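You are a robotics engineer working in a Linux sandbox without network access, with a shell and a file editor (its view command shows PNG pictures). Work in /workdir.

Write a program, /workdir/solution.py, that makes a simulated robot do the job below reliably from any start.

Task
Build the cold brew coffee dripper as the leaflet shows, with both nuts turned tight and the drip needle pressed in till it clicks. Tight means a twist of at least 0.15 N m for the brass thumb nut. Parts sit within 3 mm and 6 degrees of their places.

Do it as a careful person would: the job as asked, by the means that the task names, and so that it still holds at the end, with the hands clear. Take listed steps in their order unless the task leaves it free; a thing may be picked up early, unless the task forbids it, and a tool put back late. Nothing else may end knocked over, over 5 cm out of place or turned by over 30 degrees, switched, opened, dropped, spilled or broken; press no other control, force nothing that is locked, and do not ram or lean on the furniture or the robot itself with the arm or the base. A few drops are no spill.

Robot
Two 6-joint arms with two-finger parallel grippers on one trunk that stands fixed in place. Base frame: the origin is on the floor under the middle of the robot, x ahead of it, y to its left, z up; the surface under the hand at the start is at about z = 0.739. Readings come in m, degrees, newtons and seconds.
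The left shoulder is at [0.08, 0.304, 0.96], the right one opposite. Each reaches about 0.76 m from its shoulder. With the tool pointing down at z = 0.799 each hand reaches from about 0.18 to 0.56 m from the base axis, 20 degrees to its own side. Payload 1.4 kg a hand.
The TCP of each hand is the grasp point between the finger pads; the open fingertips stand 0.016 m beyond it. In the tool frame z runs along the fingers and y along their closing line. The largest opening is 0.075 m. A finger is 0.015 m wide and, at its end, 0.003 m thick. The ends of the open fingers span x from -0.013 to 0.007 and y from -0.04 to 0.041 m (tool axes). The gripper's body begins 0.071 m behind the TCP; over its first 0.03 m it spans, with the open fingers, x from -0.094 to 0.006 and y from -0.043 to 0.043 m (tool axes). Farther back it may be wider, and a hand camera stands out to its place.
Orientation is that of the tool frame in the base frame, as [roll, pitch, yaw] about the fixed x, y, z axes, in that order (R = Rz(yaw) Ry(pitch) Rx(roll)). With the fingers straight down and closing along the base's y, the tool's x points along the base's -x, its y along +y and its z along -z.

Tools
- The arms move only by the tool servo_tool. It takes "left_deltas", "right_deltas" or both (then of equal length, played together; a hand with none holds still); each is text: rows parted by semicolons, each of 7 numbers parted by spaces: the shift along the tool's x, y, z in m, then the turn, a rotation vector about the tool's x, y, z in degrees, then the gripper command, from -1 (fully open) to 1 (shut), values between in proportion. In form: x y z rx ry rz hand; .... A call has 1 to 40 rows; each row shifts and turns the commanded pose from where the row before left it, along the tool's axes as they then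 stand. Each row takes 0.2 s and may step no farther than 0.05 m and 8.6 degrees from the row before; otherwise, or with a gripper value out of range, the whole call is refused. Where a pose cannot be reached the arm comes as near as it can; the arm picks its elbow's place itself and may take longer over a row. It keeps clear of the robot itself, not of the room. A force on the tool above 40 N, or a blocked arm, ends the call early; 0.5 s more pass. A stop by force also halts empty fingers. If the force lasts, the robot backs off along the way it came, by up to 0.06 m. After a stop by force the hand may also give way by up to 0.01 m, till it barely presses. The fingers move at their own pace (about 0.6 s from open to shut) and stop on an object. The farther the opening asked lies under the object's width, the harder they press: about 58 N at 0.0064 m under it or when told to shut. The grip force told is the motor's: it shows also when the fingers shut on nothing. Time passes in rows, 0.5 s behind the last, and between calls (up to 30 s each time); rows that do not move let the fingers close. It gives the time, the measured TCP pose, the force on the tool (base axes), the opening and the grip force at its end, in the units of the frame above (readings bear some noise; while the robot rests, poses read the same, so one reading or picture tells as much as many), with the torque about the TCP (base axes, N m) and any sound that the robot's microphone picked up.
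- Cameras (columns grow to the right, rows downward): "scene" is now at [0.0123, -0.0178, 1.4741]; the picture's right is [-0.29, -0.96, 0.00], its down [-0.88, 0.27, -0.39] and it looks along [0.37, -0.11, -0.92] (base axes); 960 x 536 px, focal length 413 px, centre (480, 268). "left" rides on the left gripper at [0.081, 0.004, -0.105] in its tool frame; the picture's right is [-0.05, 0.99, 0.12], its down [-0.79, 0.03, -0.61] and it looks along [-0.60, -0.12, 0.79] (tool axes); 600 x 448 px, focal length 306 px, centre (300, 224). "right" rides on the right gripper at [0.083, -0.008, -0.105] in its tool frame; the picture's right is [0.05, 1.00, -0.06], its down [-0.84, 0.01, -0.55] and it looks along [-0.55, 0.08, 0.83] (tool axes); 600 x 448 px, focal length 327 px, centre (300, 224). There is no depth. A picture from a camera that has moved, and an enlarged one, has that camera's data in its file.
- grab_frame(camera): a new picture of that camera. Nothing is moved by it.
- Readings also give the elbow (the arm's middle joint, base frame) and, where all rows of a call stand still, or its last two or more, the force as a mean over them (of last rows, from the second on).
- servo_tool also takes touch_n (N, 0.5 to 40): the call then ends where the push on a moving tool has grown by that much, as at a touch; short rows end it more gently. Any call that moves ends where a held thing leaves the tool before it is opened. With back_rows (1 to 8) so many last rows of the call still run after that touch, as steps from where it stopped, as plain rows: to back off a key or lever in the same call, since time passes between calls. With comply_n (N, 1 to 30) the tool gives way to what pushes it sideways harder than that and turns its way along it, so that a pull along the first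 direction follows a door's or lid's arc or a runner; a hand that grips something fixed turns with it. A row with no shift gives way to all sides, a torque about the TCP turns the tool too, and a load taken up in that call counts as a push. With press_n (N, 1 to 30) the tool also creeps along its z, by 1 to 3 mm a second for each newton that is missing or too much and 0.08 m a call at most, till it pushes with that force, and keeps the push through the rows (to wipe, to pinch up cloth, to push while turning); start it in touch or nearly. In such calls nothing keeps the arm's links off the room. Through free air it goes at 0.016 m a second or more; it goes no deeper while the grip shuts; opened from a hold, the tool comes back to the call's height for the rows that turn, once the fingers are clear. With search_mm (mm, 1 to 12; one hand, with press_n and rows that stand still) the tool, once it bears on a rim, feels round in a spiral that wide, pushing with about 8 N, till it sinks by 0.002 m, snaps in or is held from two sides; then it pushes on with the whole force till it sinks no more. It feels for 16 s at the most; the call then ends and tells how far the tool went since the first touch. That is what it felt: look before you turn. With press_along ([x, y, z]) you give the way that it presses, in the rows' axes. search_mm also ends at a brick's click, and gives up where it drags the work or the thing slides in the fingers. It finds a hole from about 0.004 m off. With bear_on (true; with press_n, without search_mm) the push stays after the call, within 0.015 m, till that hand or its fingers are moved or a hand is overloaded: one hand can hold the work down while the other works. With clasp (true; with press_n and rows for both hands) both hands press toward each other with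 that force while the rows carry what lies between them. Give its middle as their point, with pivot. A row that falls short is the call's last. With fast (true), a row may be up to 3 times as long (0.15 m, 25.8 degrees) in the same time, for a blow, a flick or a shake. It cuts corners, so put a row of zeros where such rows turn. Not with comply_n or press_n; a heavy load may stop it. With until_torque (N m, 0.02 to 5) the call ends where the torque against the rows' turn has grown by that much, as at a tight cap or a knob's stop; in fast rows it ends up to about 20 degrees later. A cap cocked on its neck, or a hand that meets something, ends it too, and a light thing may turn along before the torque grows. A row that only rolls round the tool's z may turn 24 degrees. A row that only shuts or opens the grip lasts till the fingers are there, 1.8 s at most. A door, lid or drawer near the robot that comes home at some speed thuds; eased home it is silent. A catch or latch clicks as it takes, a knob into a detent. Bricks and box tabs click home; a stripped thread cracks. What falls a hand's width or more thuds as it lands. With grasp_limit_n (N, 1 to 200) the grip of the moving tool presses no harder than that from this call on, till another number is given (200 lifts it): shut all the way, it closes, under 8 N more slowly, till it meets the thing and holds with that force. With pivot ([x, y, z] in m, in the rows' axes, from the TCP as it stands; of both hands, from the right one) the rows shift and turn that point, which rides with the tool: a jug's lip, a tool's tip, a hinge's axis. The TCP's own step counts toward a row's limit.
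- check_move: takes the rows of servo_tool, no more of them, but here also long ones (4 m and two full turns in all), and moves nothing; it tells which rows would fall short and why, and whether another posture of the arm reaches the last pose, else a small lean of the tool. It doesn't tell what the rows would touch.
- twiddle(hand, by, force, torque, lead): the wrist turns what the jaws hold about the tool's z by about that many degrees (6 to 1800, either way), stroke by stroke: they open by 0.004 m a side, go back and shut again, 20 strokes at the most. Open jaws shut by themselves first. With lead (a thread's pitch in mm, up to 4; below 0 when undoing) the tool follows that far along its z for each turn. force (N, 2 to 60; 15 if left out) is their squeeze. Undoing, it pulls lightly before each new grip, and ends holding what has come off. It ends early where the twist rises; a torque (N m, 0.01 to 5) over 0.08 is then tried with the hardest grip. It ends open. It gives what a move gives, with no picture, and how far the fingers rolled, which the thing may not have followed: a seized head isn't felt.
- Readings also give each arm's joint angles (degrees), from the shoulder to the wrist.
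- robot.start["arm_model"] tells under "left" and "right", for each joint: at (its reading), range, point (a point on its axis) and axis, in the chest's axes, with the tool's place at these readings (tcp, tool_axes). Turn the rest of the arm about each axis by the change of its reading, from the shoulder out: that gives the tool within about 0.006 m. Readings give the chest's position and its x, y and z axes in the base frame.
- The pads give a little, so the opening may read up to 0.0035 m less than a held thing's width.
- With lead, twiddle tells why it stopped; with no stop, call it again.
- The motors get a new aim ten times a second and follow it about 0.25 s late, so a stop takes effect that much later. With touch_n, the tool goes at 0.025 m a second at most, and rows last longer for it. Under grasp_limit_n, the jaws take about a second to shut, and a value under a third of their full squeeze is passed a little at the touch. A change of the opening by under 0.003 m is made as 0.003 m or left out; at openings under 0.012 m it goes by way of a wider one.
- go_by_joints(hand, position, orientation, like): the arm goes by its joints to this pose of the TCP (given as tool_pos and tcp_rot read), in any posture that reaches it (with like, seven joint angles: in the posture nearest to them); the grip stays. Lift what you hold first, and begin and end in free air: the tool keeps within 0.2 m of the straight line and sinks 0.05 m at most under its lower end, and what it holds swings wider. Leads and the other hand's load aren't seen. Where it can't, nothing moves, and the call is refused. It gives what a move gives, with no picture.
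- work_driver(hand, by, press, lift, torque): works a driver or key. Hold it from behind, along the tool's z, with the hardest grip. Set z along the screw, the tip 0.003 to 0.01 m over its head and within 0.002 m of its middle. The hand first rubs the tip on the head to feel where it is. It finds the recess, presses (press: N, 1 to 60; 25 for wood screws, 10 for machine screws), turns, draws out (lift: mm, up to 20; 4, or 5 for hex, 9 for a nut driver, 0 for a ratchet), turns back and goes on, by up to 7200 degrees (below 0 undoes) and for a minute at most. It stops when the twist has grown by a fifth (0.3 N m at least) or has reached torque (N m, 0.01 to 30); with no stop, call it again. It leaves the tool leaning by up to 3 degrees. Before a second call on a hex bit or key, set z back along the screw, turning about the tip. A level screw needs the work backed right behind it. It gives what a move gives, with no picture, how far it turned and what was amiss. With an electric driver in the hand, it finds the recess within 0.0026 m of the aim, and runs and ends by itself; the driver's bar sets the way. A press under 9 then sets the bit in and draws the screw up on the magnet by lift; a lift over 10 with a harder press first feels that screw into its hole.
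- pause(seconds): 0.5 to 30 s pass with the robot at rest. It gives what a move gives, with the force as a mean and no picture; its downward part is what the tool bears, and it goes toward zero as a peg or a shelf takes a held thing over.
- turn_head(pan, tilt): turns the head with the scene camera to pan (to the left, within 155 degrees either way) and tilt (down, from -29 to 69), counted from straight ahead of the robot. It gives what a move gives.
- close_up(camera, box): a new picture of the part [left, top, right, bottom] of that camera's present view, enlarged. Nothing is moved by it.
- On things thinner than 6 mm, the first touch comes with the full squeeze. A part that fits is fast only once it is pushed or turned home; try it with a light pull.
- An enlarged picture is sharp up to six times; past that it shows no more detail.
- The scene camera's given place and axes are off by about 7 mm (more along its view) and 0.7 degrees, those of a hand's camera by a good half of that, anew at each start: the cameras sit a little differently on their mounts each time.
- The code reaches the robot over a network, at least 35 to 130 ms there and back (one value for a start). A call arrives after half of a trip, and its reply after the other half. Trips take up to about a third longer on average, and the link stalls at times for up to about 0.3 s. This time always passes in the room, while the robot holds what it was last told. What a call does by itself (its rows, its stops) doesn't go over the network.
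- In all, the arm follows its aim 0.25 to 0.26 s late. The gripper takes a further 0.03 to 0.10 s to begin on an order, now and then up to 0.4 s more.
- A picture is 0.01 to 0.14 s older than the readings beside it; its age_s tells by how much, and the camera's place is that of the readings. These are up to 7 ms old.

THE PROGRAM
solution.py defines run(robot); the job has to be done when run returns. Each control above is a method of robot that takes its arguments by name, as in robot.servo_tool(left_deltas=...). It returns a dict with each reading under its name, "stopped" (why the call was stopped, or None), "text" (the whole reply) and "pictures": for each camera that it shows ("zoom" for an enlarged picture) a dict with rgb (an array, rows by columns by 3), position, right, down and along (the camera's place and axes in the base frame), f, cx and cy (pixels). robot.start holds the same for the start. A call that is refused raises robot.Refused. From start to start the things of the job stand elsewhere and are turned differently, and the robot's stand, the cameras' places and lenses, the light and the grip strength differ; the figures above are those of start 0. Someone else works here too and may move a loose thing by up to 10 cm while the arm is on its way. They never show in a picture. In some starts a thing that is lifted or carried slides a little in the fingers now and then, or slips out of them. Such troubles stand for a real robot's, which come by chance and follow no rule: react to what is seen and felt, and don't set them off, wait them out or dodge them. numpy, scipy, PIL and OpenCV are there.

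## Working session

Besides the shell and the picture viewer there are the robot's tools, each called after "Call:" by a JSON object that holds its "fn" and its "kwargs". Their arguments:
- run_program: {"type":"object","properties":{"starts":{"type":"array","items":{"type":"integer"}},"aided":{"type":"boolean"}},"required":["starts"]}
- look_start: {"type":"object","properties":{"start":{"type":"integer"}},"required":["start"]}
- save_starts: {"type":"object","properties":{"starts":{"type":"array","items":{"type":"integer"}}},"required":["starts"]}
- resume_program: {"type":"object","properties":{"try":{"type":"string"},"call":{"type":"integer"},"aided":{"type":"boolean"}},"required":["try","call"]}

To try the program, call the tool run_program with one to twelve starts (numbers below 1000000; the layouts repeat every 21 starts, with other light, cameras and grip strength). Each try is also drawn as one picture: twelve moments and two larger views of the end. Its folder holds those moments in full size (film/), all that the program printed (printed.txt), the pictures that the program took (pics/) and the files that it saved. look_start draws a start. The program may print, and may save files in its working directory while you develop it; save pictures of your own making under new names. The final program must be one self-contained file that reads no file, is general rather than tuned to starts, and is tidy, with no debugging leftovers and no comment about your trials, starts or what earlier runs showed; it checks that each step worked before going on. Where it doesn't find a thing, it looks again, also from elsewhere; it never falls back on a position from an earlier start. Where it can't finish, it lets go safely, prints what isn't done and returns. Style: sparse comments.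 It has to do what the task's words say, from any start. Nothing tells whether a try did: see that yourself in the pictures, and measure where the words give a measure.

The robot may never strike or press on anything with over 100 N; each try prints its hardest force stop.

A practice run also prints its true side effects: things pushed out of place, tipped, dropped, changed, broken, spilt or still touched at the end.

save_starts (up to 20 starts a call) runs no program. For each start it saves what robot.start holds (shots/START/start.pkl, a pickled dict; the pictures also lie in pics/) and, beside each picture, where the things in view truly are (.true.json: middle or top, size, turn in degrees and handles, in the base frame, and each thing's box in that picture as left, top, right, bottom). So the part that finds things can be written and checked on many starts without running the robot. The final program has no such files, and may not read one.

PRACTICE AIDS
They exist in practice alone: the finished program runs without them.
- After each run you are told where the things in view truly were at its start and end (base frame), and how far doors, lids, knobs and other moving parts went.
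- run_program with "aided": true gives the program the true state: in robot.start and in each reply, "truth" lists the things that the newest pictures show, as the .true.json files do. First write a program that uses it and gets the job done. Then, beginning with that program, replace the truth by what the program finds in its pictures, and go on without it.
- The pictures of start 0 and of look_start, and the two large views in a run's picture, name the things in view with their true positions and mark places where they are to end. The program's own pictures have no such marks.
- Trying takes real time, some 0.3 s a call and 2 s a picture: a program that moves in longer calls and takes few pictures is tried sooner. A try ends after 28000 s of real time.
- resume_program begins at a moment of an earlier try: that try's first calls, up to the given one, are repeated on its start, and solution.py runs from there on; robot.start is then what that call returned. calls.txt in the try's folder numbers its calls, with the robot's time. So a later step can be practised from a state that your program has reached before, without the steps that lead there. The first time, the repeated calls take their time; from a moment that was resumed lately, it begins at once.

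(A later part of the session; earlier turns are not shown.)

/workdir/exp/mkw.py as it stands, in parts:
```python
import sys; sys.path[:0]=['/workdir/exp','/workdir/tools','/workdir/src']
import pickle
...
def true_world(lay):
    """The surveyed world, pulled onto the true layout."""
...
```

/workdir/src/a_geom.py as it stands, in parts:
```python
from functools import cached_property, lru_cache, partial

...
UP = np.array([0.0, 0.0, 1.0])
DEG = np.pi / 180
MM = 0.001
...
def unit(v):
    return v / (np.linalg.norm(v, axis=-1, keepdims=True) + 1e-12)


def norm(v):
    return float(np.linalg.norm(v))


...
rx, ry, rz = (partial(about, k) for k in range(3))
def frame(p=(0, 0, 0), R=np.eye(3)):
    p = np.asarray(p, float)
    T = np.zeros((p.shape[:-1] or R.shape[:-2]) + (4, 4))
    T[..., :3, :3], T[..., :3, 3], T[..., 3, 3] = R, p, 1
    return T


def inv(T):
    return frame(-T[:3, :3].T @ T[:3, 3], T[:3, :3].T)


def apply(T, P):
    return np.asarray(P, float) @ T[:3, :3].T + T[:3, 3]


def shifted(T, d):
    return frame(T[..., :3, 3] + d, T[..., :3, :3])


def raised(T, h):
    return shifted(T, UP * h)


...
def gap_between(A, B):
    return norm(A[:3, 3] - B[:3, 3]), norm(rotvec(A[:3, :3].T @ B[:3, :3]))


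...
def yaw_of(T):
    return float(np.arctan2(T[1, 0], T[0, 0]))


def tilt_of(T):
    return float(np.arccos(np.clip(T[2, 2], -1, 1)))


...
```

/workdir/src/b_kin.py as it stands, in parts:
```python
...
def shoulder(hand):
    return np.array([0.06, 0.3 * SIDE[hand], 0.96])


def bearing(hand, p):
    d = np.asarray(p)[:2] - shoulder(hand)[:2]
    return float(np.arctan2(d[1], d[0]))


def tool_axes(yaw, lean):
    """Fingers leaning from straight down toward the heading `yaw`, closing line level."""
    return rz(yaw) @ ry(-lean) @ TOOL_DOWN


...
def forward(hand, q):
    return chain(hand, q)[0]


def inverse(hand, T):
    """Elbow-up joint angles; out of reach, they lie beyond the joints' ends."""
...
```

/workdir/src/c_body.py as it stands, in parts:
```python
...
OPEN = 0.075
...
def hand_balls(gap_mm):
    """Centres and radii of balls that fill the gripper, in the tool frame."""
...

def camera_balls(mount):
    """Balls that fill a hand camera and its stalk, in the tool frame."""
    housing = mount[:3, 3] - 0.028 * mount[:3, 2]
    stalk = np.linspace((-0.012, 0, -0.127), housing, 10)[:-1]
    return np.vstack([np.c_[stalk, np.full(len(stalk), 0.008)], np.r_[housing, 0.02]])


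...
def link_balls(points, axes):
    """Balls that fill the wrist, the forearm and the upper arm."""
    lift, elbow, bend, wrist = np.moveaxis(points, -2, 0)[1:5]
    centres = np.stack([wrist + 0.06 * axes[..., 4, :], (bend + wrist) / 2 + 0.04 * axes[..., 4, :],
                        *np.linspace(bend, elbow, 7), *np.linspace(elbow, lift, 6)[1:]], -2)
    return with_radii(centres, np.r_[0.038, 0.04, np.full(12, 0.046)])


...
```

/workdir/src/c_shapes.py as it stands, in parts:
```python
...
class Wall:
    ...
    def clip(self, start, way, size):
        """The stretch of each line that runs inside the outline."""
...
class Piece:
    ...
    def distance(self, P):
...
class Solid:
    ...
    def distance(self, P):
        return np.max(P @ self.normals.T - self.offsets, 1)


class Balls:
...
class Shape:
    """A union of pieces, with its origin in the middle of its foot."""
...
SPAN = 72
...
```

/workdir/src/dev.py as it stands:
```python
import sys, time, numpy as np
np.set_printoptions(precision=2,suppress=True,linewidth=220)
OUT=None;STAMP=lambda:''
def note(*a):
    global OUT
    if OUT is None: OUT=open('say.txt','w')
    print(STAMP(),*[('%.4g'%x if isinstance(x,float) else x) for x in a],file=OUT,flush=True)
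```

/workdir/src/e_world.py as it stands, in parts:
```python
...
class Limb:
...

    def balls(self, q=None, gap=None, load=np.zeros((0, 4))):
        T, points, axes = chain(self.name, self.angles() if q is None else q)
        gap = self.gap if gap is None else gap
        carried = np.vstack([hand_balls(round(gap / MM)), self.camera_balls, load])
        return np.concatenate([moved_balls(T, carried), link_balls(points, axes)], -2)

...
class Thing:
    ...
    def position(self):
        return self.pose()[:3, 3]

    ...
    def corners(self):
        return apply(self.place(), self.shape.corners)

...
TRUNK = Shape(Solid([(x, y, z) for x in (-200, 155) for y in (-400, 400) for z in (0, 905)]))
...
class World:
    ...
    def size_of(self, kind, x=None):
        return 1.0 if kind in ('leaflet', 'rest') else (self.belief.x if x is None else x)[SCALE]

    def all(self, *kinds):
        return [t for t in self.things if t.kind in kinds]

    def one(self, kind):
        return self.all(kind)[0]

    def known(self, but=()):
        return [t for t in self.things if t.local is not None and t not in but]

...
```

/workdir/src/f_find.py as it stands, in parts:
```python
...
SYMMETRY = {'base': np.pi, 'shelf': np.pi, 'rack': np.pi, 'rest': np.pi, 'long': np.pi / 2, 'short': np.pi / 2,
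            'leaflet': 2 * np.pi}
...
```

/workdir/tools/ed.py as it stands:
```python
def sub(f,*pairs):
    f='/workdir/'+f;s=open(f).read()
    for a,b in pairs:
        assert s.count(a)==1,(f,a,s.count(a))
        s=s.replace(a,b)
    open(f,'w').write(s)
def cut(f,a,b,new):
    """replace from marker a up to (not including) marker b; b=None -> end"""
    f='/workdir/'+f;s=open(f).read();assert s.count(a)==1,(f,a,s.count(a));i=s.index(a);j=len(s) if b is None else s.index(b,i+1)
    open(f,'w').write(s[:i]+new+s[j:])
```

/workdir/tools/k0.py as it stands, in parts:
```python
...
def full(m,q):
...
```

```bash
cd /workdir && cat > src/g_plan.py <<'EOF'
from f_find import *


# ---------------------------------------------------------------- planning

# Width of each part where it is held, and the heights over its foot that suit the fingertips, in mm.
GRIPS = {'cup': (60, (15, 23)), 'beaker': (52, (55, 72)), 'funnel': (56, (10, 15)), 'long': (22, (100, 120)),
         'shelf': (13.5, (2.5,)), 'amber': (54, (36, 52)), 'filter': (12, (39, 43)), 'dish': (56, (7, 11)),
         'short': (22, (42, 58)), 'nut': (24.4, (3.5, 6)), 'flask': (60, (42, 62)), 'needle': (12.6, (82,)),
         'lid': (60, (7, 10)), 'base': (31.5, (18.5,))}
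WALL_PINCH = {'shelf': 29.25, 'base': 46.25}
# The leaflet's steps, in mm: part, its place along the base and the height of its foot over the base's foot,
# how far over that place it first enters or passes round another part, and where the snug fit begins.
Step = namedtuple('Step', 'kind x z entry snug')
STEPS = [Step(*row) for row in (
    ('cup', 0, 17, 9, 9), ('beaker', 0, 21, 28, 28), ('funnel', 0, 97.7, 8, 8),
    ('long', -SPAN, 13, 13, 13), ('long', SPAN, 13, 13, 13), ('shelf', 0, 146, 22, 22),
    ('amber', 0, 128, 28, 28), ('filter', 0, 132, 59, 30), ('dish', 0, 184.7, 6, 6),
    ('short', -SPAN, 156, 12, 12), ('short', SPAN, 156, 12, 12), ('shelf', 0, 226, 20, 9),
    ('nut', -SPAN, 236, 10, 10), ('nut', SPAN, 236, 10, 10), ('flask', 0, 214, 22, 22),
    ('needle', 0, 216, 75, 14), ('lid', 0, 284.6, 32, 6))]


def styles(kind, size):
    """Ways to hold a part, as tool poses in its frame, and what each costs."""
    found = []
    for lean in np.array([0, 8, 16, 24, 31, 37, 43, 48, 53, 58, 64, 70]) * DEG:
        tips = frame(R=tool_axes(0, lean)) @ frame((np.interp(lean, (0, 40 * DEG), (2.5 * MM, -2 * MM)), 0, -0.016))
        for k, height in enumerate(GRIPS[kind][1]):
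            cost = ((lean - 10 * DEG) / (45 * DEG)) ** 2 + 0.3 * k
            if kind in WALL_PINCH:
                found += [(frame(R=rz(a * DEG)) @ shifted(tips, np.array([0, side * WALL_PINCH[kind], height]) * MM * size),
                           cost + abs(a) / 40) for side in (-1, 1) for a in ((-14, 0, 14) if kind == 'shelf' else (0,))]
            else:
                found.append((raised(tips, height * MM * size), cost))
    return [np.array(column) for column in zip(*found)]


class Room:
    """What an arm can run into, as things stand now or at the poses given for them."""

    def __init__(self, world, arm, but=(), poses=None, alone=False):
        self.world, self.arm = world, arm
        poses = {t: t.pose() for t in world.known() if not t.held} | (poses or {})
        self.items = [(t.shape, T, world.size_of(t.kind)) for t, T in poses.items() if t not in but and T is not None]
        self.items.append((TRUNK, np.eye(4), 1.0))
        for other in () if alone else set(world.arms.values()) - {arm}:
            balls = other.balls()[FINGER_BALLS - 12:] + (0, 0, 0, 0.02)
            self.items.append((Shape(Balls(np.vstack([balls, (*other.pose()[:3, 3], 0.06)]))), np.eye(4), 1.0))

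    def only(self, thing, T):
        room = copy(self)
        room.items = [(thing.shape, T, self.world.size_of(thing.kind))]
        return room

    def gaps(self, balls, far=0.04):
        """Distance from each ball to the nearest thing."""
        flat = balls.reshape(-1, 4)
        P, r = flat[:, :3], flat[:, 3]
        nearest = np.full(len(P), far)
        low, high = P.min(0, initial=9) - 0.05 - far, P.max(0, initial=-9) + 0.05 + far
        for shape, T, size in self.items:
            middle, half = apply(T, shape.middle * size), np.abs(T[:3, :3]) @ (shape.high - shape.middle) * size
            if np.all(middle + half > low) and np.all(middle - half < high):
                k = np.flatnonzero(P[:, 2] - r - nearest < middle[2] + half[2])
                k = k[np.max(np.abs(P[k] - middle) - half, 1) < r[k] + nearest[k]]
                if len(k):
                    nearest[k] = np.minimum(nearest[k], shape.distance(apply(inv(T), P[k]) / size) * size - r[k])
        return nearest.reshape(balls.shape[:-1])

    def clearance(self, q, gap, load=np.zeros((0, 4))):
        """The least room round the arm in each posture; the fingers may come nearer the table than the rest."""
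        balls = self.arm.balls(q, gap, load)
        over_table = balls[..., 2] - balls[..., 3] - self.world.table
        over_table[..., :FINGER_BALLS] *= 6
        room = np.minimum(self.gaps(balls), over_table)
        room[..., FINGER_BALLS:] -= 3 * MM
        room[..., -LINK_BALLS:] -= 5 * MM
        return room.min(-1)

    def passable(self, path, gap, load, margin, ends):
        """Whether the joint path keeps the margin, which shrinks toward ends that lie closer to things."""
        q = self.arm.subdivide(path, 0.012, 4 * DEG)
        at = forward(self.arm.name, q)[:, :3, 3]
        for end, clearance in ends:
            way = np.linalg.norm(at - forward(self.arm.name, end)[:3, 3], axis=1) + 0.05 * np.abs(q - end).max(1)
            margin = np.minimum(margin, clearance - 1.5 * MM + 0.15 * way)
        return bool(np.all(self.clearance(q, gap, load) > margin))

    def route(self, start, goal, gap, load):
        """Postures that lead from start to goal, or None."""
        arm, rng = self.arm, self.world.rng
        ends = [(q, float(self.clearance(q, gap, load))) for q in (start, goal)]
        for margin, count in ((0.025, 60), (0.015, 150), (0.007, 300)):
            def free(*path):
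                return self.passable(path, gap, load, margin, ends)

            if free(start, goal):
                return [start, goal]
            share = np.clip(rng.uniform(-0.4, 1.4, (6 * count, 1)), 0, 1)
            T = forward(arm.name, start + share * (goal - start))
            out = unit((T[:, :3, 3] - shoulder(arm.name)) * (1, 1, 0))
            bold = rng.uniform(0.1, 1, (len(T), 1))
            shift = UP * rng.uniform(0, 0.25, (len(T), 1)) - out * rng.uniform(0, 0.15, (len(T), 1)) + rng.normal(0, 0.04, (len(T), 3))
            via = inverse(arm.name, shifted(T, bold * shift))
            via[:, 3] = np.minimum(via[:, 3], JOINT_HIGH[3] - 9 * DEG)
            via = via[arm.leeway(via) > 2 * DEG]
            via = via[self.clearance(via, gap, load) > margin][:count]
            via = sorted(via, key=lambda q: arm.way(start, q) + arm.way(q, goal))
            firsts, lasts = [], []
            for q in via:
                first, last = free(start, q), free(q, goal)
                if first and last:
                    return [start, q, goal]
                firsts, lasts = firsts + [q] * first, lasts + [q] * last
                for a, b in [(q, b) for b in lasts[-4:] if first] + [(a, q) for a in firsts[-4:] if last]:
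                    if free(a, b):
                        return [start, a, b, goal]
        return None


# The tool's pose at the part, the part's pose, the open hand's pose clear of it, the opening and the lift that frees it.
Grasp = namedtuple('Grasp', 'arm tool part clear opening rise')


class Grasps:
    """For each way to hold a thing, the best side from which an arm takes or leaves it at one pose."""

    def __init__(self, room, thing, T, rise, taking, holds=None):
        arm, size, kind = room.arm, room.world.size_of(thing.kind), thing.kind
        holds, cost = styles(kind, size) if holds is None else (holds, np.zeros(len(holds)))
        width = GRIPS[kind][0] * MM * size
        opening = min(OPEN, width + (0.016 if taking else 0.008))
        if kind in SYMMETRY:
            sides = np.arange(0, 6.2, SYMMETRY[kind])
        elif 25 * DEG < tilt_of(T) < 155 * DEG:
            sides = np.arctan2(T[2, 1], T[2, 0]) + np.array([0, np.pi])
        else:
            sides = bearing(arm.name, T[:3, 3]) - yaw_of(T) + np.arange(0, 6.2, 15 * DEG)
        parts = T @ frame(R=rz(sides))
        tools = parts @ holds[:, None]
        total = np.repeat(cost[:, None], len(sides), 1)
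        total[np.abs(tools[..., 2, 1]) > 0.55] = np.inf
        itself = room.only(thing, T)

        def toll(poses, gap, live, loaded=False):
            """What it costs to be there, for the worst of the poses."""
            tolls = np.where(live, 0.0, np.inf)
            for pose in poses:
                q = inverse(arm.name, pose)
                leeway = arm.leeway(q)
                tolls[leeway < 2 * DEG] = np.inf
                k = np.isfinite(tolls)
                clear = room.clearance(q[k], gap)
                if not loaded:
                    clear = np.minimum(clear, 6 * itself.gaps(arm.balls(q[k], gap), 0.006).min(-1, initial=1))
                tight = np.where(clear > 1 * MM, 4 * np.exp(-np.abs(clear) / 0.005), np.inf) + 3 * np.exp(-leeway[k] / (5 * DEG))
                tolls[k] = np.maximum(tolls[k], tight + (q[k, 4] / 1.1) ** 2 + (q[k, 5] / 2.5) ** 2)
            return tolls

        total += toll([tools], opening, np.isfinite(total))
        total += 0.5 * toll([raised(tools, rise), raised(tools, rise / 2)], width, np.isfinite(total), True)
        tips = tools[..., :3, 3] + 0.016 * tools[..., :3, 2]
        over = (apply(T, thing.shape.corners * size)[:, 2].max() - tips[..., 2:]) + max(0.022, 0.6 * rise * (kind == 'filter'))
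        back = -tools[..., :3, 2]
        beside = (thing.shape.radius * size + 0.03) / (np.linalg.norm(back[..., :2], axis=-1, keepdims=True) + 1e-6)
        ways = np.array([back * np.minimum(over / np.maximum(back[..., 2:], 0.1), beside), UP * over])
        tolls = np.array([toll([shifted(tools, way * t) for t in (1, 0.6, 0.3)], opening, np.isfinite(total)) for way in ways])
        total += 0.5 * tolls.min(0)
        self.cost = total.min(1)
        self.best = [Grasp(arm, tools[k, s], parts[s], shifted(tools[k, s], ways[np.argmin(tolls[:, k, s]), k, s]), opening, rise)
                     for k, s in enumerate(total.argmin(1))]
EOF
cat > /tmp/e.py <<'EOF'
import sys; sys.path.insert(0,'/workdir/tools')
from ed import *
sub('src/a_geom.py',("from functools","from collections import namedtuple\nfrom copy import copy\nfrom functools"))
sub('src/c_body.py',("def camera_balls(","FINGER_BALLS, LINK_BALLS = len(hand_balls(0)) - 21, 14\n\n\ndef camera_balls("))
sub('src/e_world.py',("    def balls(self, q=None",'''    def leeway(self, q):
        return np.minimum(leeway(q - self.belief.x[self.offsets]), leeway(q) + 2 * DEG)

    def way(self, a, b):
        return norm((a - b) * (0.4, 0.35, 0.3, 0.15, 0.15, 0.1))

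    def subdivide(self, path, step, turn):
        """Postures along a joint path, at most this far apart at the tool."""
        postures = [path[:1]]
        for a, b in zip(path, path[1:]):
            T = forward(self.name, np.linspace(a, b, 9))
            strides = np.max([gap_between(A, B) for A, B in zip(T, T[1:])], 0) / (step, turn)
            postures.append(np.linspace(a, b, 2 + int(8 * strides.max()))[1:])
        return np.vstack(postures)

    def balls(self, q=None'''))
EOF
python /tmp/e.py; cat > exp/feas.py <<'EOF'
import sys; sys.path[:0]=['/workdir/exp','/workdir/tools','/workdir/src']
from mkw import *
from g_plan import *
import time
def seat(w,B,st): return B@frame(np.array([st.x,0,st.z])*MM*w.scale)
def rise_of(t): return {'long':.022,'needle':.024}.get(t.kind,.012)
def lean_of(g): return np.arccos(-g.tool[2,2])/DEG
def check(lay,B=None):
    w=true_world(lay);B=w.one('base').pose() if B is None else raised(B,w.table);poses={w.one('base'):B};out=[]
    for st in STEPS:
        best=(np.inf,);anyp=anyq=np.inf
        for arm in w.arms.values():
            c=[t for t in w.all(st.kind) if t not in poses]
            G=Grasps(Room(w,arm,c[:1],poses,True),c[0],seat(w,B,st),(st.entry*w.scale+8)*MM,False);anyq=min(anyq,G.cost.min())
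            for t in c:
                P=Grasps(Room(w,arm,[t],poses,True),t,t.pose(),rise_of(t),True);anyp=min(anyp,P.cost.min())
                k=np.argmin(P.cost+G.cost)
                if P.cost[k]+G.cost[k]<best[0]: best=(P.cost[k]+G.cost[k],t,P.best[k])
        t=best[1] if len(best)>1 else c[0]
        poses[t]=seat(w,B,st)
        if best[0]>7: out.append('%s:%.0f(p%.0f g%.0f)'%(st.kind,best[0],anyp,anyq))
    return '%d '%lay+' '.join(out)
if __name__=='__main__':
    from multiprocessing import Pool
    t0=time.time()
    with Pool(2) as P:
        for r in P.imap(check,range(21)): print(r)
    print(time.time()-t0)
EOF
OMP_NUM_THREADS=1 OPENBLAS_NUM_THREADS=1 python exp/feas.py
```

```text
0 cup:inf(pinf ginf) beaker:inf(pinf ginf) funnel:inf(pinf ginf) long:inf(pinf ginf) long:inf(pinf ginf) shelf:inf(pinf ginf) amber:inf(pinf ginf) filter:inf(pinf ginf) dish:inf(pinf ginf) short:inf(pinf ginf) short:inf(pinf ginf) shelf:inf(pinf ginf) nut:inf(pinf ginf) nut:inf(pinf ginf) flask:inf(pinf ginf) needle:inf(pinf ginf) lid:inf(pinf ginf)
1 cup:inf(pinf ginf) beaker:inf(pinf ginf) funnel:inf(pinf ginf) long:inf(pinf ginf) long:inf(pinf ginf) shelf:inf(pinf ginf) amber:inf(pinf ginf) filter:inf(pinf ginf) dish:inf(pinf ginf) short:inf(pinf ginf) short:inf(pinf ginf) shelf:inf(pinf ginf) nut:inf(pinf ginf) nut:inf(pinf ginf) flask:inf(pinf ginf) needle:inf(pinf ginf) lid:inf(pinf ginf)
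2 cup:inf(pinf ginf) beaker:inf(pinf ginf) funnel:inf(pinf ginf) long:inf(pinf ginf) long:inf(pinf ginf) shelf:inf(pinf ginf) amber:inf(pinf ginf) filter:inf(pinf ginf) dish:inf(pinf ginf) short:inf(pinf ginf) short:inf(pinf ginf) shelf:inf(pinf ginf) nut:inf(pinf ginf) nut:inf(pinf ginf) flask:inf(pinf ginf) needle:inf(pinf ginf) lid:inf(pinf ginf)
3 cup:inf(pinf ginf) beaker:inf(pinf ginf) funnel:inf(pinf ginf) long:inf(pinf ginf) long:inf(pinf ginf) shelf:inf(pinf ginf) amber:inf(pinf ginf) filter:inf(pinf ginf) dish:inf(pinf ginf) short:inf(pinf ginf) short:inf(pinf ginf) shelf:inf(pinf ginf) nut:inf(pinf ginf) nut:inf(pinf ginf) flask:inf(pinf ginf) needle:inf(pinf ginf) lid:inf(pinf ginf)
4 cup:inf(pinf ginf) beaker:inf(pinf ginf) funnel:inf(pinf ginf) long:inf(pinf ginf) long:inf(pinf ginf) shelf:inf(pinf ginf) amber:inf(pinf ginf) filter:inf(pinf ginf) dish:inf(pinf ginf) short:inf(pinf ginf) short:inf(pinf ginf) shelf:inf(pinf ginf) nut:inf(pinf ginf) nut:inf(pinf ginf) flask:inf(pinf ginf) needle:inf(pinf ginf) lid:inf(pinf ginf)
5 cup:inf(pinf ginf) beaker:inf(pinf ginf) funnel:inf(pinf ginf) long:inf(pinf ginf) long:inf(pinf ginf) shelf:inf(pinf ginf) amber:inf(pinf ginf) filter:inf(pinf ginf) dish:inf(pinf ginf) short:inf(pinf ginf) short:inf(pinf ginf) shelf:inf(pinf ginf) nut:inf(pinf ginf) nut:inf(pinf ginf) flask:inf(pinf ginf) needle:inf(pinf ginf) lid:inf(pinf ginf)
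6 cup:inf(pinf ginf) beaker:inf(pinf ginf) funnel:inf(pinf ginf) long:inf(pinf ginf) long:inf(pinf ginf) shelf:inf(pinf ginf) amber:inf(pinf ginf) filter:inf(pinf ginf) dish:inf(pinf ginf) short:inf(pinf ginf) short:inf(pinf ginf) shelf:inf(pinf ginf) nut:inf(pinf ginf) nut:inf(pinf ginf) flask:inf(pinf ginf) needle:inf(pinf ginf) lid:inf(pinf ginf)
7 cup:inf(pinf ginf) beaker:inf(pinf ginf) funnel:inf(pinf ginf) long:inf(pinf ginf) long:inf(pinf ginf) shelf:inf(pinf ginf) amber:inf(pinf ginf) filter:inf(pinf ginf) dish:inf(pinf ginf) short:inf(pinf ginf) short:inf(pinf ginf) shelf:inf(pinf ginf) nut:inf(pinf ginf) nut:inf(pinf ginf) flask:inf(pinf ginf) needle:inf(pinf ginf) lid:inf(pinf ginf)
8 cup:inf(pinf ginf) beaker:inf(pinf ginf) funnel:inf(pinf ginf) long:inf(pinf ginf) long:inf(pinf ginf) shelf:inf(pinf ginf) amber:inf(pinf ginf) filter:inf(pinf ginf) dish:inf(pinf ginf) short:inf(pinf ginf) short:inf(pinf ginf) shelf:inf(pinf ginf) nut:inf(pinf ginf) nut:inf(pinf ginf) flask:inf(pinf ginf) needle:inf(pinf ginf) lid:inf(pinf ginf)
9 cup:inf(pinf ginf) beaker:inf(pinf ginf) funnel:inf(pinf ginf) long:inf(pinf ginf) long:inf(pinf ginf) shelf:inf(pinf ginf) amber:inf(pinf ginf) filter:inf(pinf ginf) dish:inf(pinf ginf) short:inf(pinf ginf) short:inf(pinf ginf) shelf:inf(pinf ginf) nut:inf(pinf ginf) nut:inf(pinf ginf) flask:inf(pinf ginf) needle:inf(pinf ginf) lid:inf(pinf ginf)
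10 cup:inf(pinf ginf) beaker:inf(pinf ginf) funnel:inf(pinf ginf) long:inf(pinf ginf) long:inf(pinf ginf) shelf:inf(pinf ginf) amber:inf(pinf ginf) filter:inf(pinf ginf) dish:inf(pinf ginf) short:inf(pinf ginf) short:inf(pinf ginf) shelf:inf(pinf ginf) nut:inf(pinf ginf) nut:inf(pinf ginf) flask:inf(pinf ginf) needle:inf(pinf ginf) lid:inf(pinf ginf)
11 cup:inf(pinf ginf) beaker:inf(pinf ginf) funnel:inf(pinf ginf) long:inf(pinf ginf) long:inf(pinf ginf) shelf:inf(pinf ginf) amber:inf(pinf ginf) filter:inf(pinf ginf) dish:inf(pinf ginf) short:inf(pinf ginf) short:inf(pinf ginf) shelf:inf(pinf ginf) nut:inf(pinf ginf) nut:inf(pinf ginf) flask:inf(pinf ginf) needle:inf(pinf ginf) lid:inf(pinf ginf)
12 cup:inf(pinf ginf) beaker:inf(pinf ginf) funnel:inf(pinf ginf) long:inf(pinf ginf) long:inf(pinf ginf) shelf:inf(pinf ginf) amber:inf(pinf ginf) filter:inf(pinf ginf) dish:inf(pinf ginf) short:inf(pinf ginf) short:inf(pinf ginf) shelf:inf(pinf ginf) nut:inf(pinf ginf) nut:inf(pinf ginf) flask:inf(pinf ginf) needle:inf(pinf ginf) lid:inf(pinf ginf)
13 cup:inf(pinf ginf) beaker:inf(pinf ginf) funnel:inf(pinf ginf) long:inf(pinf ginf) long:inf(pinf ginf) shelf:inf(pinf ginf) amber:inf(pinf ginf) filter:inf(pinf ginf) dish:inf(pinf ginf) short:inf(pinf ginf) short:inf(pinf ginf) shelf:inf(pinf ginf) nut:inf(pinf ginf) nut:inf(pinf ginf) flask:inf(pinf ginf) needle:inf(pinf ginf) lid:inf(pinf ginf)
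14 cup:inf(pinf ginf) beaker:inf(pinf ginf) funnel:inf(pinf ginf) long:inf(pinf ginf) long:inf(pinf ginf) shelf:inf(pinf ginf) amber:inf(pinf ginf) filter:inf(pinf ginf) dish:inf(pinf ginf) short:inf(pinf ginf) short:inf(pinf ginf) shelf:inf(pinf ginf) nut:inf(pinf ginf) nut:inf(pinf ginf) flask:inf(pinf ginf) needle:inf(pinf ginf) lid:inf(pinf ginf)
15 cup:inf(pinf ginf) beaker:inf(pinf ginf) funnel:inf(pinf ginf) long:inf(pinf ginf) long:inf(pinf ginf) shelf:inf(pinf ginf) amber:inf(pinf ginf) filter:inf(pinf ginf) dish:inf(pinf ginf) short:inf(pinf ginf) short:inf(pinf ginf) shelf:inf(pinf ginf) nut:inf(pinf ginf) nut:inf(pinf ginf) flask:inf(pinf ginf) needle:inf(pinf ginf) lid:inf(pinf ginf)
16 cup:inf(pinf ginf) beaker:inf(pinf ginf) funnel:inf(pinf ginf) long:inf(pinf ginf) long:inf(pinf ginf) shelf:inf(pinf ginf) amber:inf(pinf ginf) filter:inf(pinf ginf) dish:inf(pinf ginf) short:inf(pinf ginf) short:inf(pinf ginf) shelf:inf(pinf ginf) nut:inf(pinf ginf) nut:inf(pinf ginf) flask:inf(pinf ginf) needle:inf(pinf ginf) lid:inf(pinf ginf)
17 cup:inf(pinf ginf) beaker:inf(pinf ginf) funnel:inf(pinf ginf) long:inf(pinf ginf) long:inf(pinf ginf) shelf:inf(pinf ginf) amber:inf(pinf ginf) filter:inf(pinf ginf) dish:inf(pinf ginf) short:inf(pinf ginf) short:inf(pinf ginf) shelf:inf(pinf ginf) nut:inf(pinf ginf) nut:inf(pinf ginf) flask:inf(pinf ginf) needle:inf(pinf ginf) lid:inf(pinf ginf)
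18 cup:inf(pinf ginf) beaker:inf(pinf ginf) funnel:inf(pinf ginf) long:inf(pinf ginf) long:inf(pinf ginf) shelf:inf(pinf ginf) amber:inf(pinf ginf) filter:inf(pinf ginf) dish:inf(pinf ginf) short:inf(pinf ginf) short:inf(pinf ginf) shelf:inf(pinf ginf) nut:inf(pinf ginf) nut:inf(pinf ginf) flask:inf(pinf ginf) needle:inf(pinf ginf) lid:inf(pinf ginf)
19 cup:inf(pinf ginf) beaker:inf(pinf ginf) funnel:inf(pinf ginf) long:inf(pinf ginf) long:inf(pinf ginf) shelf:inf(pinf ginf) amber:inf(pinf ginf) filter:inf(pinf ginf) dish:inf(pinf ginf) short:inf(pinf ginf) short:inf(pinf ginf) shelf:inf(pinf ginf) nut:inf(pinf ginf) nut:inf(pinf ginf) flask:inf(pinf ginf) needle:inf(pinf ginf) lid:inf(pinf ginf)
20 cup:inf(pinf ginf) beaker:inf(pinf ginf) funnel:inf(pinf ginf) long:inf(pinf ginf) long:inf(pinf ginf) shelf:inf(pinf ginf) amber:inf(pinf ginf) filter:inf(pinf ginf) dish:inf(pinf ginf) short:inf(pinf ginf) short:inf(pinf ginf) shelf:inf(pinf ginf) nut:inf(pinf ginf) nut:inf(pinf ginf) flask:inf(pinf ginf) needle:inf(pinf ginf) lid:inf(pinf ginf)
16.587565898895264
```

```bash
cd /workdir && python - <<'EOF'
import sys; sys.path.insert(0,'/workdir/tools')
from ed import *
sub('src/c_body.py',("*np.linspace(elbow, lift, 6)[1:]]","*np.linspace(elbow, lift, 6)[1:4]]"),("np.full(12, 0.046)","np.full(10, 0.046)"),("- 21, 14","- 21, 12"))
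EOF
echo 'export OMP_NUM_THREADS=1 OPENBLAS_NUM_THREADS=1' > tools/env.sh; . tools/env.sh; python exp/feas.py | cut -c1-250
```

```text
0 
1 funnel:inf(pinf g1)
2 
3 lid:inf(p0 g2)
4 
5 
6 funnel:11(p8 g1) filter:inf(p0 g3)
7 
8 nut:inf(p0 g2)
9 
10 filter:inf(p2 g3) nut:inf(p1 g3) lid:inf(p3 g2)
11 filter:inf(p1 g2)
12 amber:8(p7 g0)
13 
14 beaker:7(p4 g0)
15 
16 cup:inf(pinf g1)
17 filter:inf(p1 g2) nut:8(p0 g3)
18 lid:inf(p0 g3)
19 nut:8(p2 g3)
20 shelf:inf(p1 g2)
52.71173620223999
```

```bash
cd /workdir && . tools/env.sh; python - <<'EOF'
import sys; sys.path.insert(0,'/workdir/tools')
from ed import *
sub('exp/feas.py',("def check(lay,B=None):","def check(lay,B=None,v=False):"),("t,P.best[k])","t,P.best[k],G.best[k])"),("        if best[0]>7:","""        if v and len(best)>1:
            a,b=best[2:];print('%7s %.1f %5s lean %2.0f'%(st.kind,best[0],a.arm.name,lean_of(b)),(inverse(a.arm.name,a.tool)/DEG).round(),(inverse(a.arm.name,raised(b.tool,b.rise))/DEG).round(),((b.clear-b.tool)[:3,3]*1000).round())
        if best[0]>7:"""))
sys.path.insert(0,'/workdir/exp')
from feas import *
import dev
check(0,v=True);check(20,v=True)
for lay,k in ((1,'funnel'),(16,'cup')):
    w=true_world(lay);print(k,w.one(k).position,[(t.kind,(t.position[:2]*1000).round()) for t in w.known() if norm(t.position-w.one(k).position)<.25],(w.one('leaflet').corners[:,:2]*1000).round().tolist())
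EOF
```

```text
    cup 1.4  left lean 16 [-12.  21. 131.  13.  -4. -15.] [-55.  48.  75.  41.  -0.  -0.] [-5.  7. 30.]
 beaker 0.2 right lean 16 [13. 44. 83. 37. -0. -0.] [ 36.  16. 114.  34.   0.   0.] [-12.  -8.  50.]
 funnel 3.2 right lean 31 [ 28.  69.  48.  37. -16. -29.] [ 36.   3. 130.  17.  -0.  -0.] [-14. -10.  29.]
   long 1.5  left lean 31 [ -8.  44.  74.  37. -20. -38.] [-54.  46.  65.  41.  15.  27.] [-40.  17.  73.]
   long 2.0  left lean 31 [-11.  54.  57.  46. -21. -41.] [-53.  26.  96.  41. -26. -56.] [ 0.  0. 73.]
  shelf 0.6 right lean  8 [-14.  37. 104.  31.   3.  20.] [ 31.  13. 102.  60.  -6. -54.] [ 0.  0. 29.]
  amber 1.0 right lean 24 [58. 50. 75. 31.  0. -0.] [ 36.   3. 108.  45.  -0.  -0.] [-11.  -8.  32.]
 filter 3.6 right lean 16 [ -3.  -3. 153.  26. -16. -77.] [36. 10. 93. 61.  0.  0.] [ 0.  0. 45.]
   dish 2.1 right lean  8 [-55.  39. 104.  30.  -0.  -0.] [36. 18. 89. 65.  0.  0.] [-3. -2. 28.]
  short 2.6  left lean 37 [-12.  65.  47.  43. -28. -46.] [-55.  39.  61.  47.  19.  27.] [-41.  17.  59.]
  short 3.8  left lean 48 [-12.  67.  47.  31. -36. -40.] [-70.   9. 109.  25.  33.  35.] [ 0.  0. 65.]
  shelf 0.9 right lean 16 [  1.  29. 120.  17.   6.  20.] [ 35.   8.  92.  72. -14. -57.] [ 0.  0. 29.]
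    nut 3.1 right lean 16 [-35.  38. 107.  19.  -0.   0.] [28. 19. 77. 67.  0.  0.] [-8. -4. 31.]
    nut 3.6 right lean 24 [-18.  62.  63.  32.  -0.  -0.] [ 47.  -4. 105.  55.  -0.   0.] [ -9. -10.  31.]
  flask 0.9  left lean 31 [-35.  51.  77.  21.   0.  -0.] [-55.  28.  63.  58.  -0.  -0.] [-19.  26.  54.]
 needle 1.5  left lean 37 [-10.  28. 113.  -3.   3.  -0.] [-55.  31.  38.  74.  -0.  -0.] [ 0.  0. 38.]
    lid 3.9 right lean 43 [69. 72. 49. 16. -0.  0.] [ 36. -13. 105.  45.  -0.   0.] [-22. -16.  29.]
    cup 1.6  left lean 24 [ 45.  18. 139.   0.  -7. -15.] [-25.  56.  63.  37.   0.   0.] [-12.   6.  30.]
 beaker 0.6  left lean 24 [26. 46. 83. 28. -0. -0.] [-25.  53.  56.  47.   0.   0.] [-20.   9.  50.]
 funnel 3.2 right lean 37 [ 3. 58. 74. 11.  0.  0.] [37. 60. 43. 39. -0.  0.] [-17. -13.  28.]
   long 3.6  left lean 48 [ -1.   4. 146. -17.  10.   9.] [-38.  53.  59.  34.  36.  41.] [-43. -11.  40.]
   long 0.8  left lean 24 [ 10.  16. 118.  23.  -4. -10.] [-21.  44.  67.  49.  14.  33.] [-32.  -8.  74.]
  shelf 2.8  left lean 43 [-47.  66.  61.  11.   4.   4.] [-18.  39.  71.  43. -35. -49.] [ 0.  0. 28.]
  amber 2.8  left lean 31 [ -7.  -1. 152.  30.  31.  92.] [-25.  44.  52.  53.   0.   0.] [-17.   8.  32.]
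 filter 4.2  left lean 31 [-54.  48.  82.  18.   0.  -0.] [-25.  46.  42.  61.   0.   0.] [ 0.  0. 45.]
   dish 4.5 right lean 43 [ -4.  42. 110. -14. -12. -14.] [37. 52. 44. 41.  0.  0.] [-20. -15.  27.]
  short 3.1 right lean 53 [47. 66. 55. 13. 31. 27.] [ 35.  36.  75.  17. -16. -13.] [-43. -11.  34.]
  short 1.0  left lean 31 [ -3.  17. 131.   1.  -3.  -6.] [-23.  36.  63.  55.  18.  33.] [-39. -10.  67.]
    nut 4.7 right lean 43 [-20.  38. 122. -23.   0.  -0.] [31. 46. 44. 47.  0.  0.] [-24. -14.  30.]
    nut 4.6  left lean 24 [ 14.  11. 154.  -1.  19.  49.] [-19.  45.  38.  73.  -0.  -0.] [-13.   4.  31.]
  flask 4.5 right lean 53 [ 56.  42. 103.  16.  50.  65.] [37. 41. 53. 33.  0.  0.] [-47. -35.  44.]
 needle 2.2  left lean 48 [ 16.  10. 151. -35.   0.   0.] [-25.  35.  39.  59.   0.   0.] [ 0.  0. 38.]
    lid 3.8  left lean 43 [16. 64. 66.  6. -0. -0.] [-25.  35.  46.  56.   0.   0.] [-25.  11.  29.]
funnel [0.71 0.32 0.74] [('funnel', array([712., 317.])), ('long', array([598., 345.])), ('long', array([582., 393.])), ('dish', array([468., 352.])), ('short', array([629., 251.])), ('short', array([613., 298.])), ('flask', array([687., 524.])), ('needle', array([572., 445.])), ('rack', array([595., 346.]))] [[753.0, -177.0], [923.0, -171.0], [928.0, -171.0], [739.0, 263.0], [909.0, 268.0], [914.0, 268.0]]
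cup [0.78 0.27 0.73] [('cup', array([781., 274.])), ('long', array([600., 229.])), ('long', array([610., 183.])), ('short', array([621., 137.])), ('short', array([631.,  91.])), ('needle', array([597., 278.])), ('rack', array([610., 184.]))] [[765.0, -361.0], [934.0, -352.0], [939.0, -352.0], [743.0, 79.0], [913.0, 87.0], [918.0, 87.0]]
```

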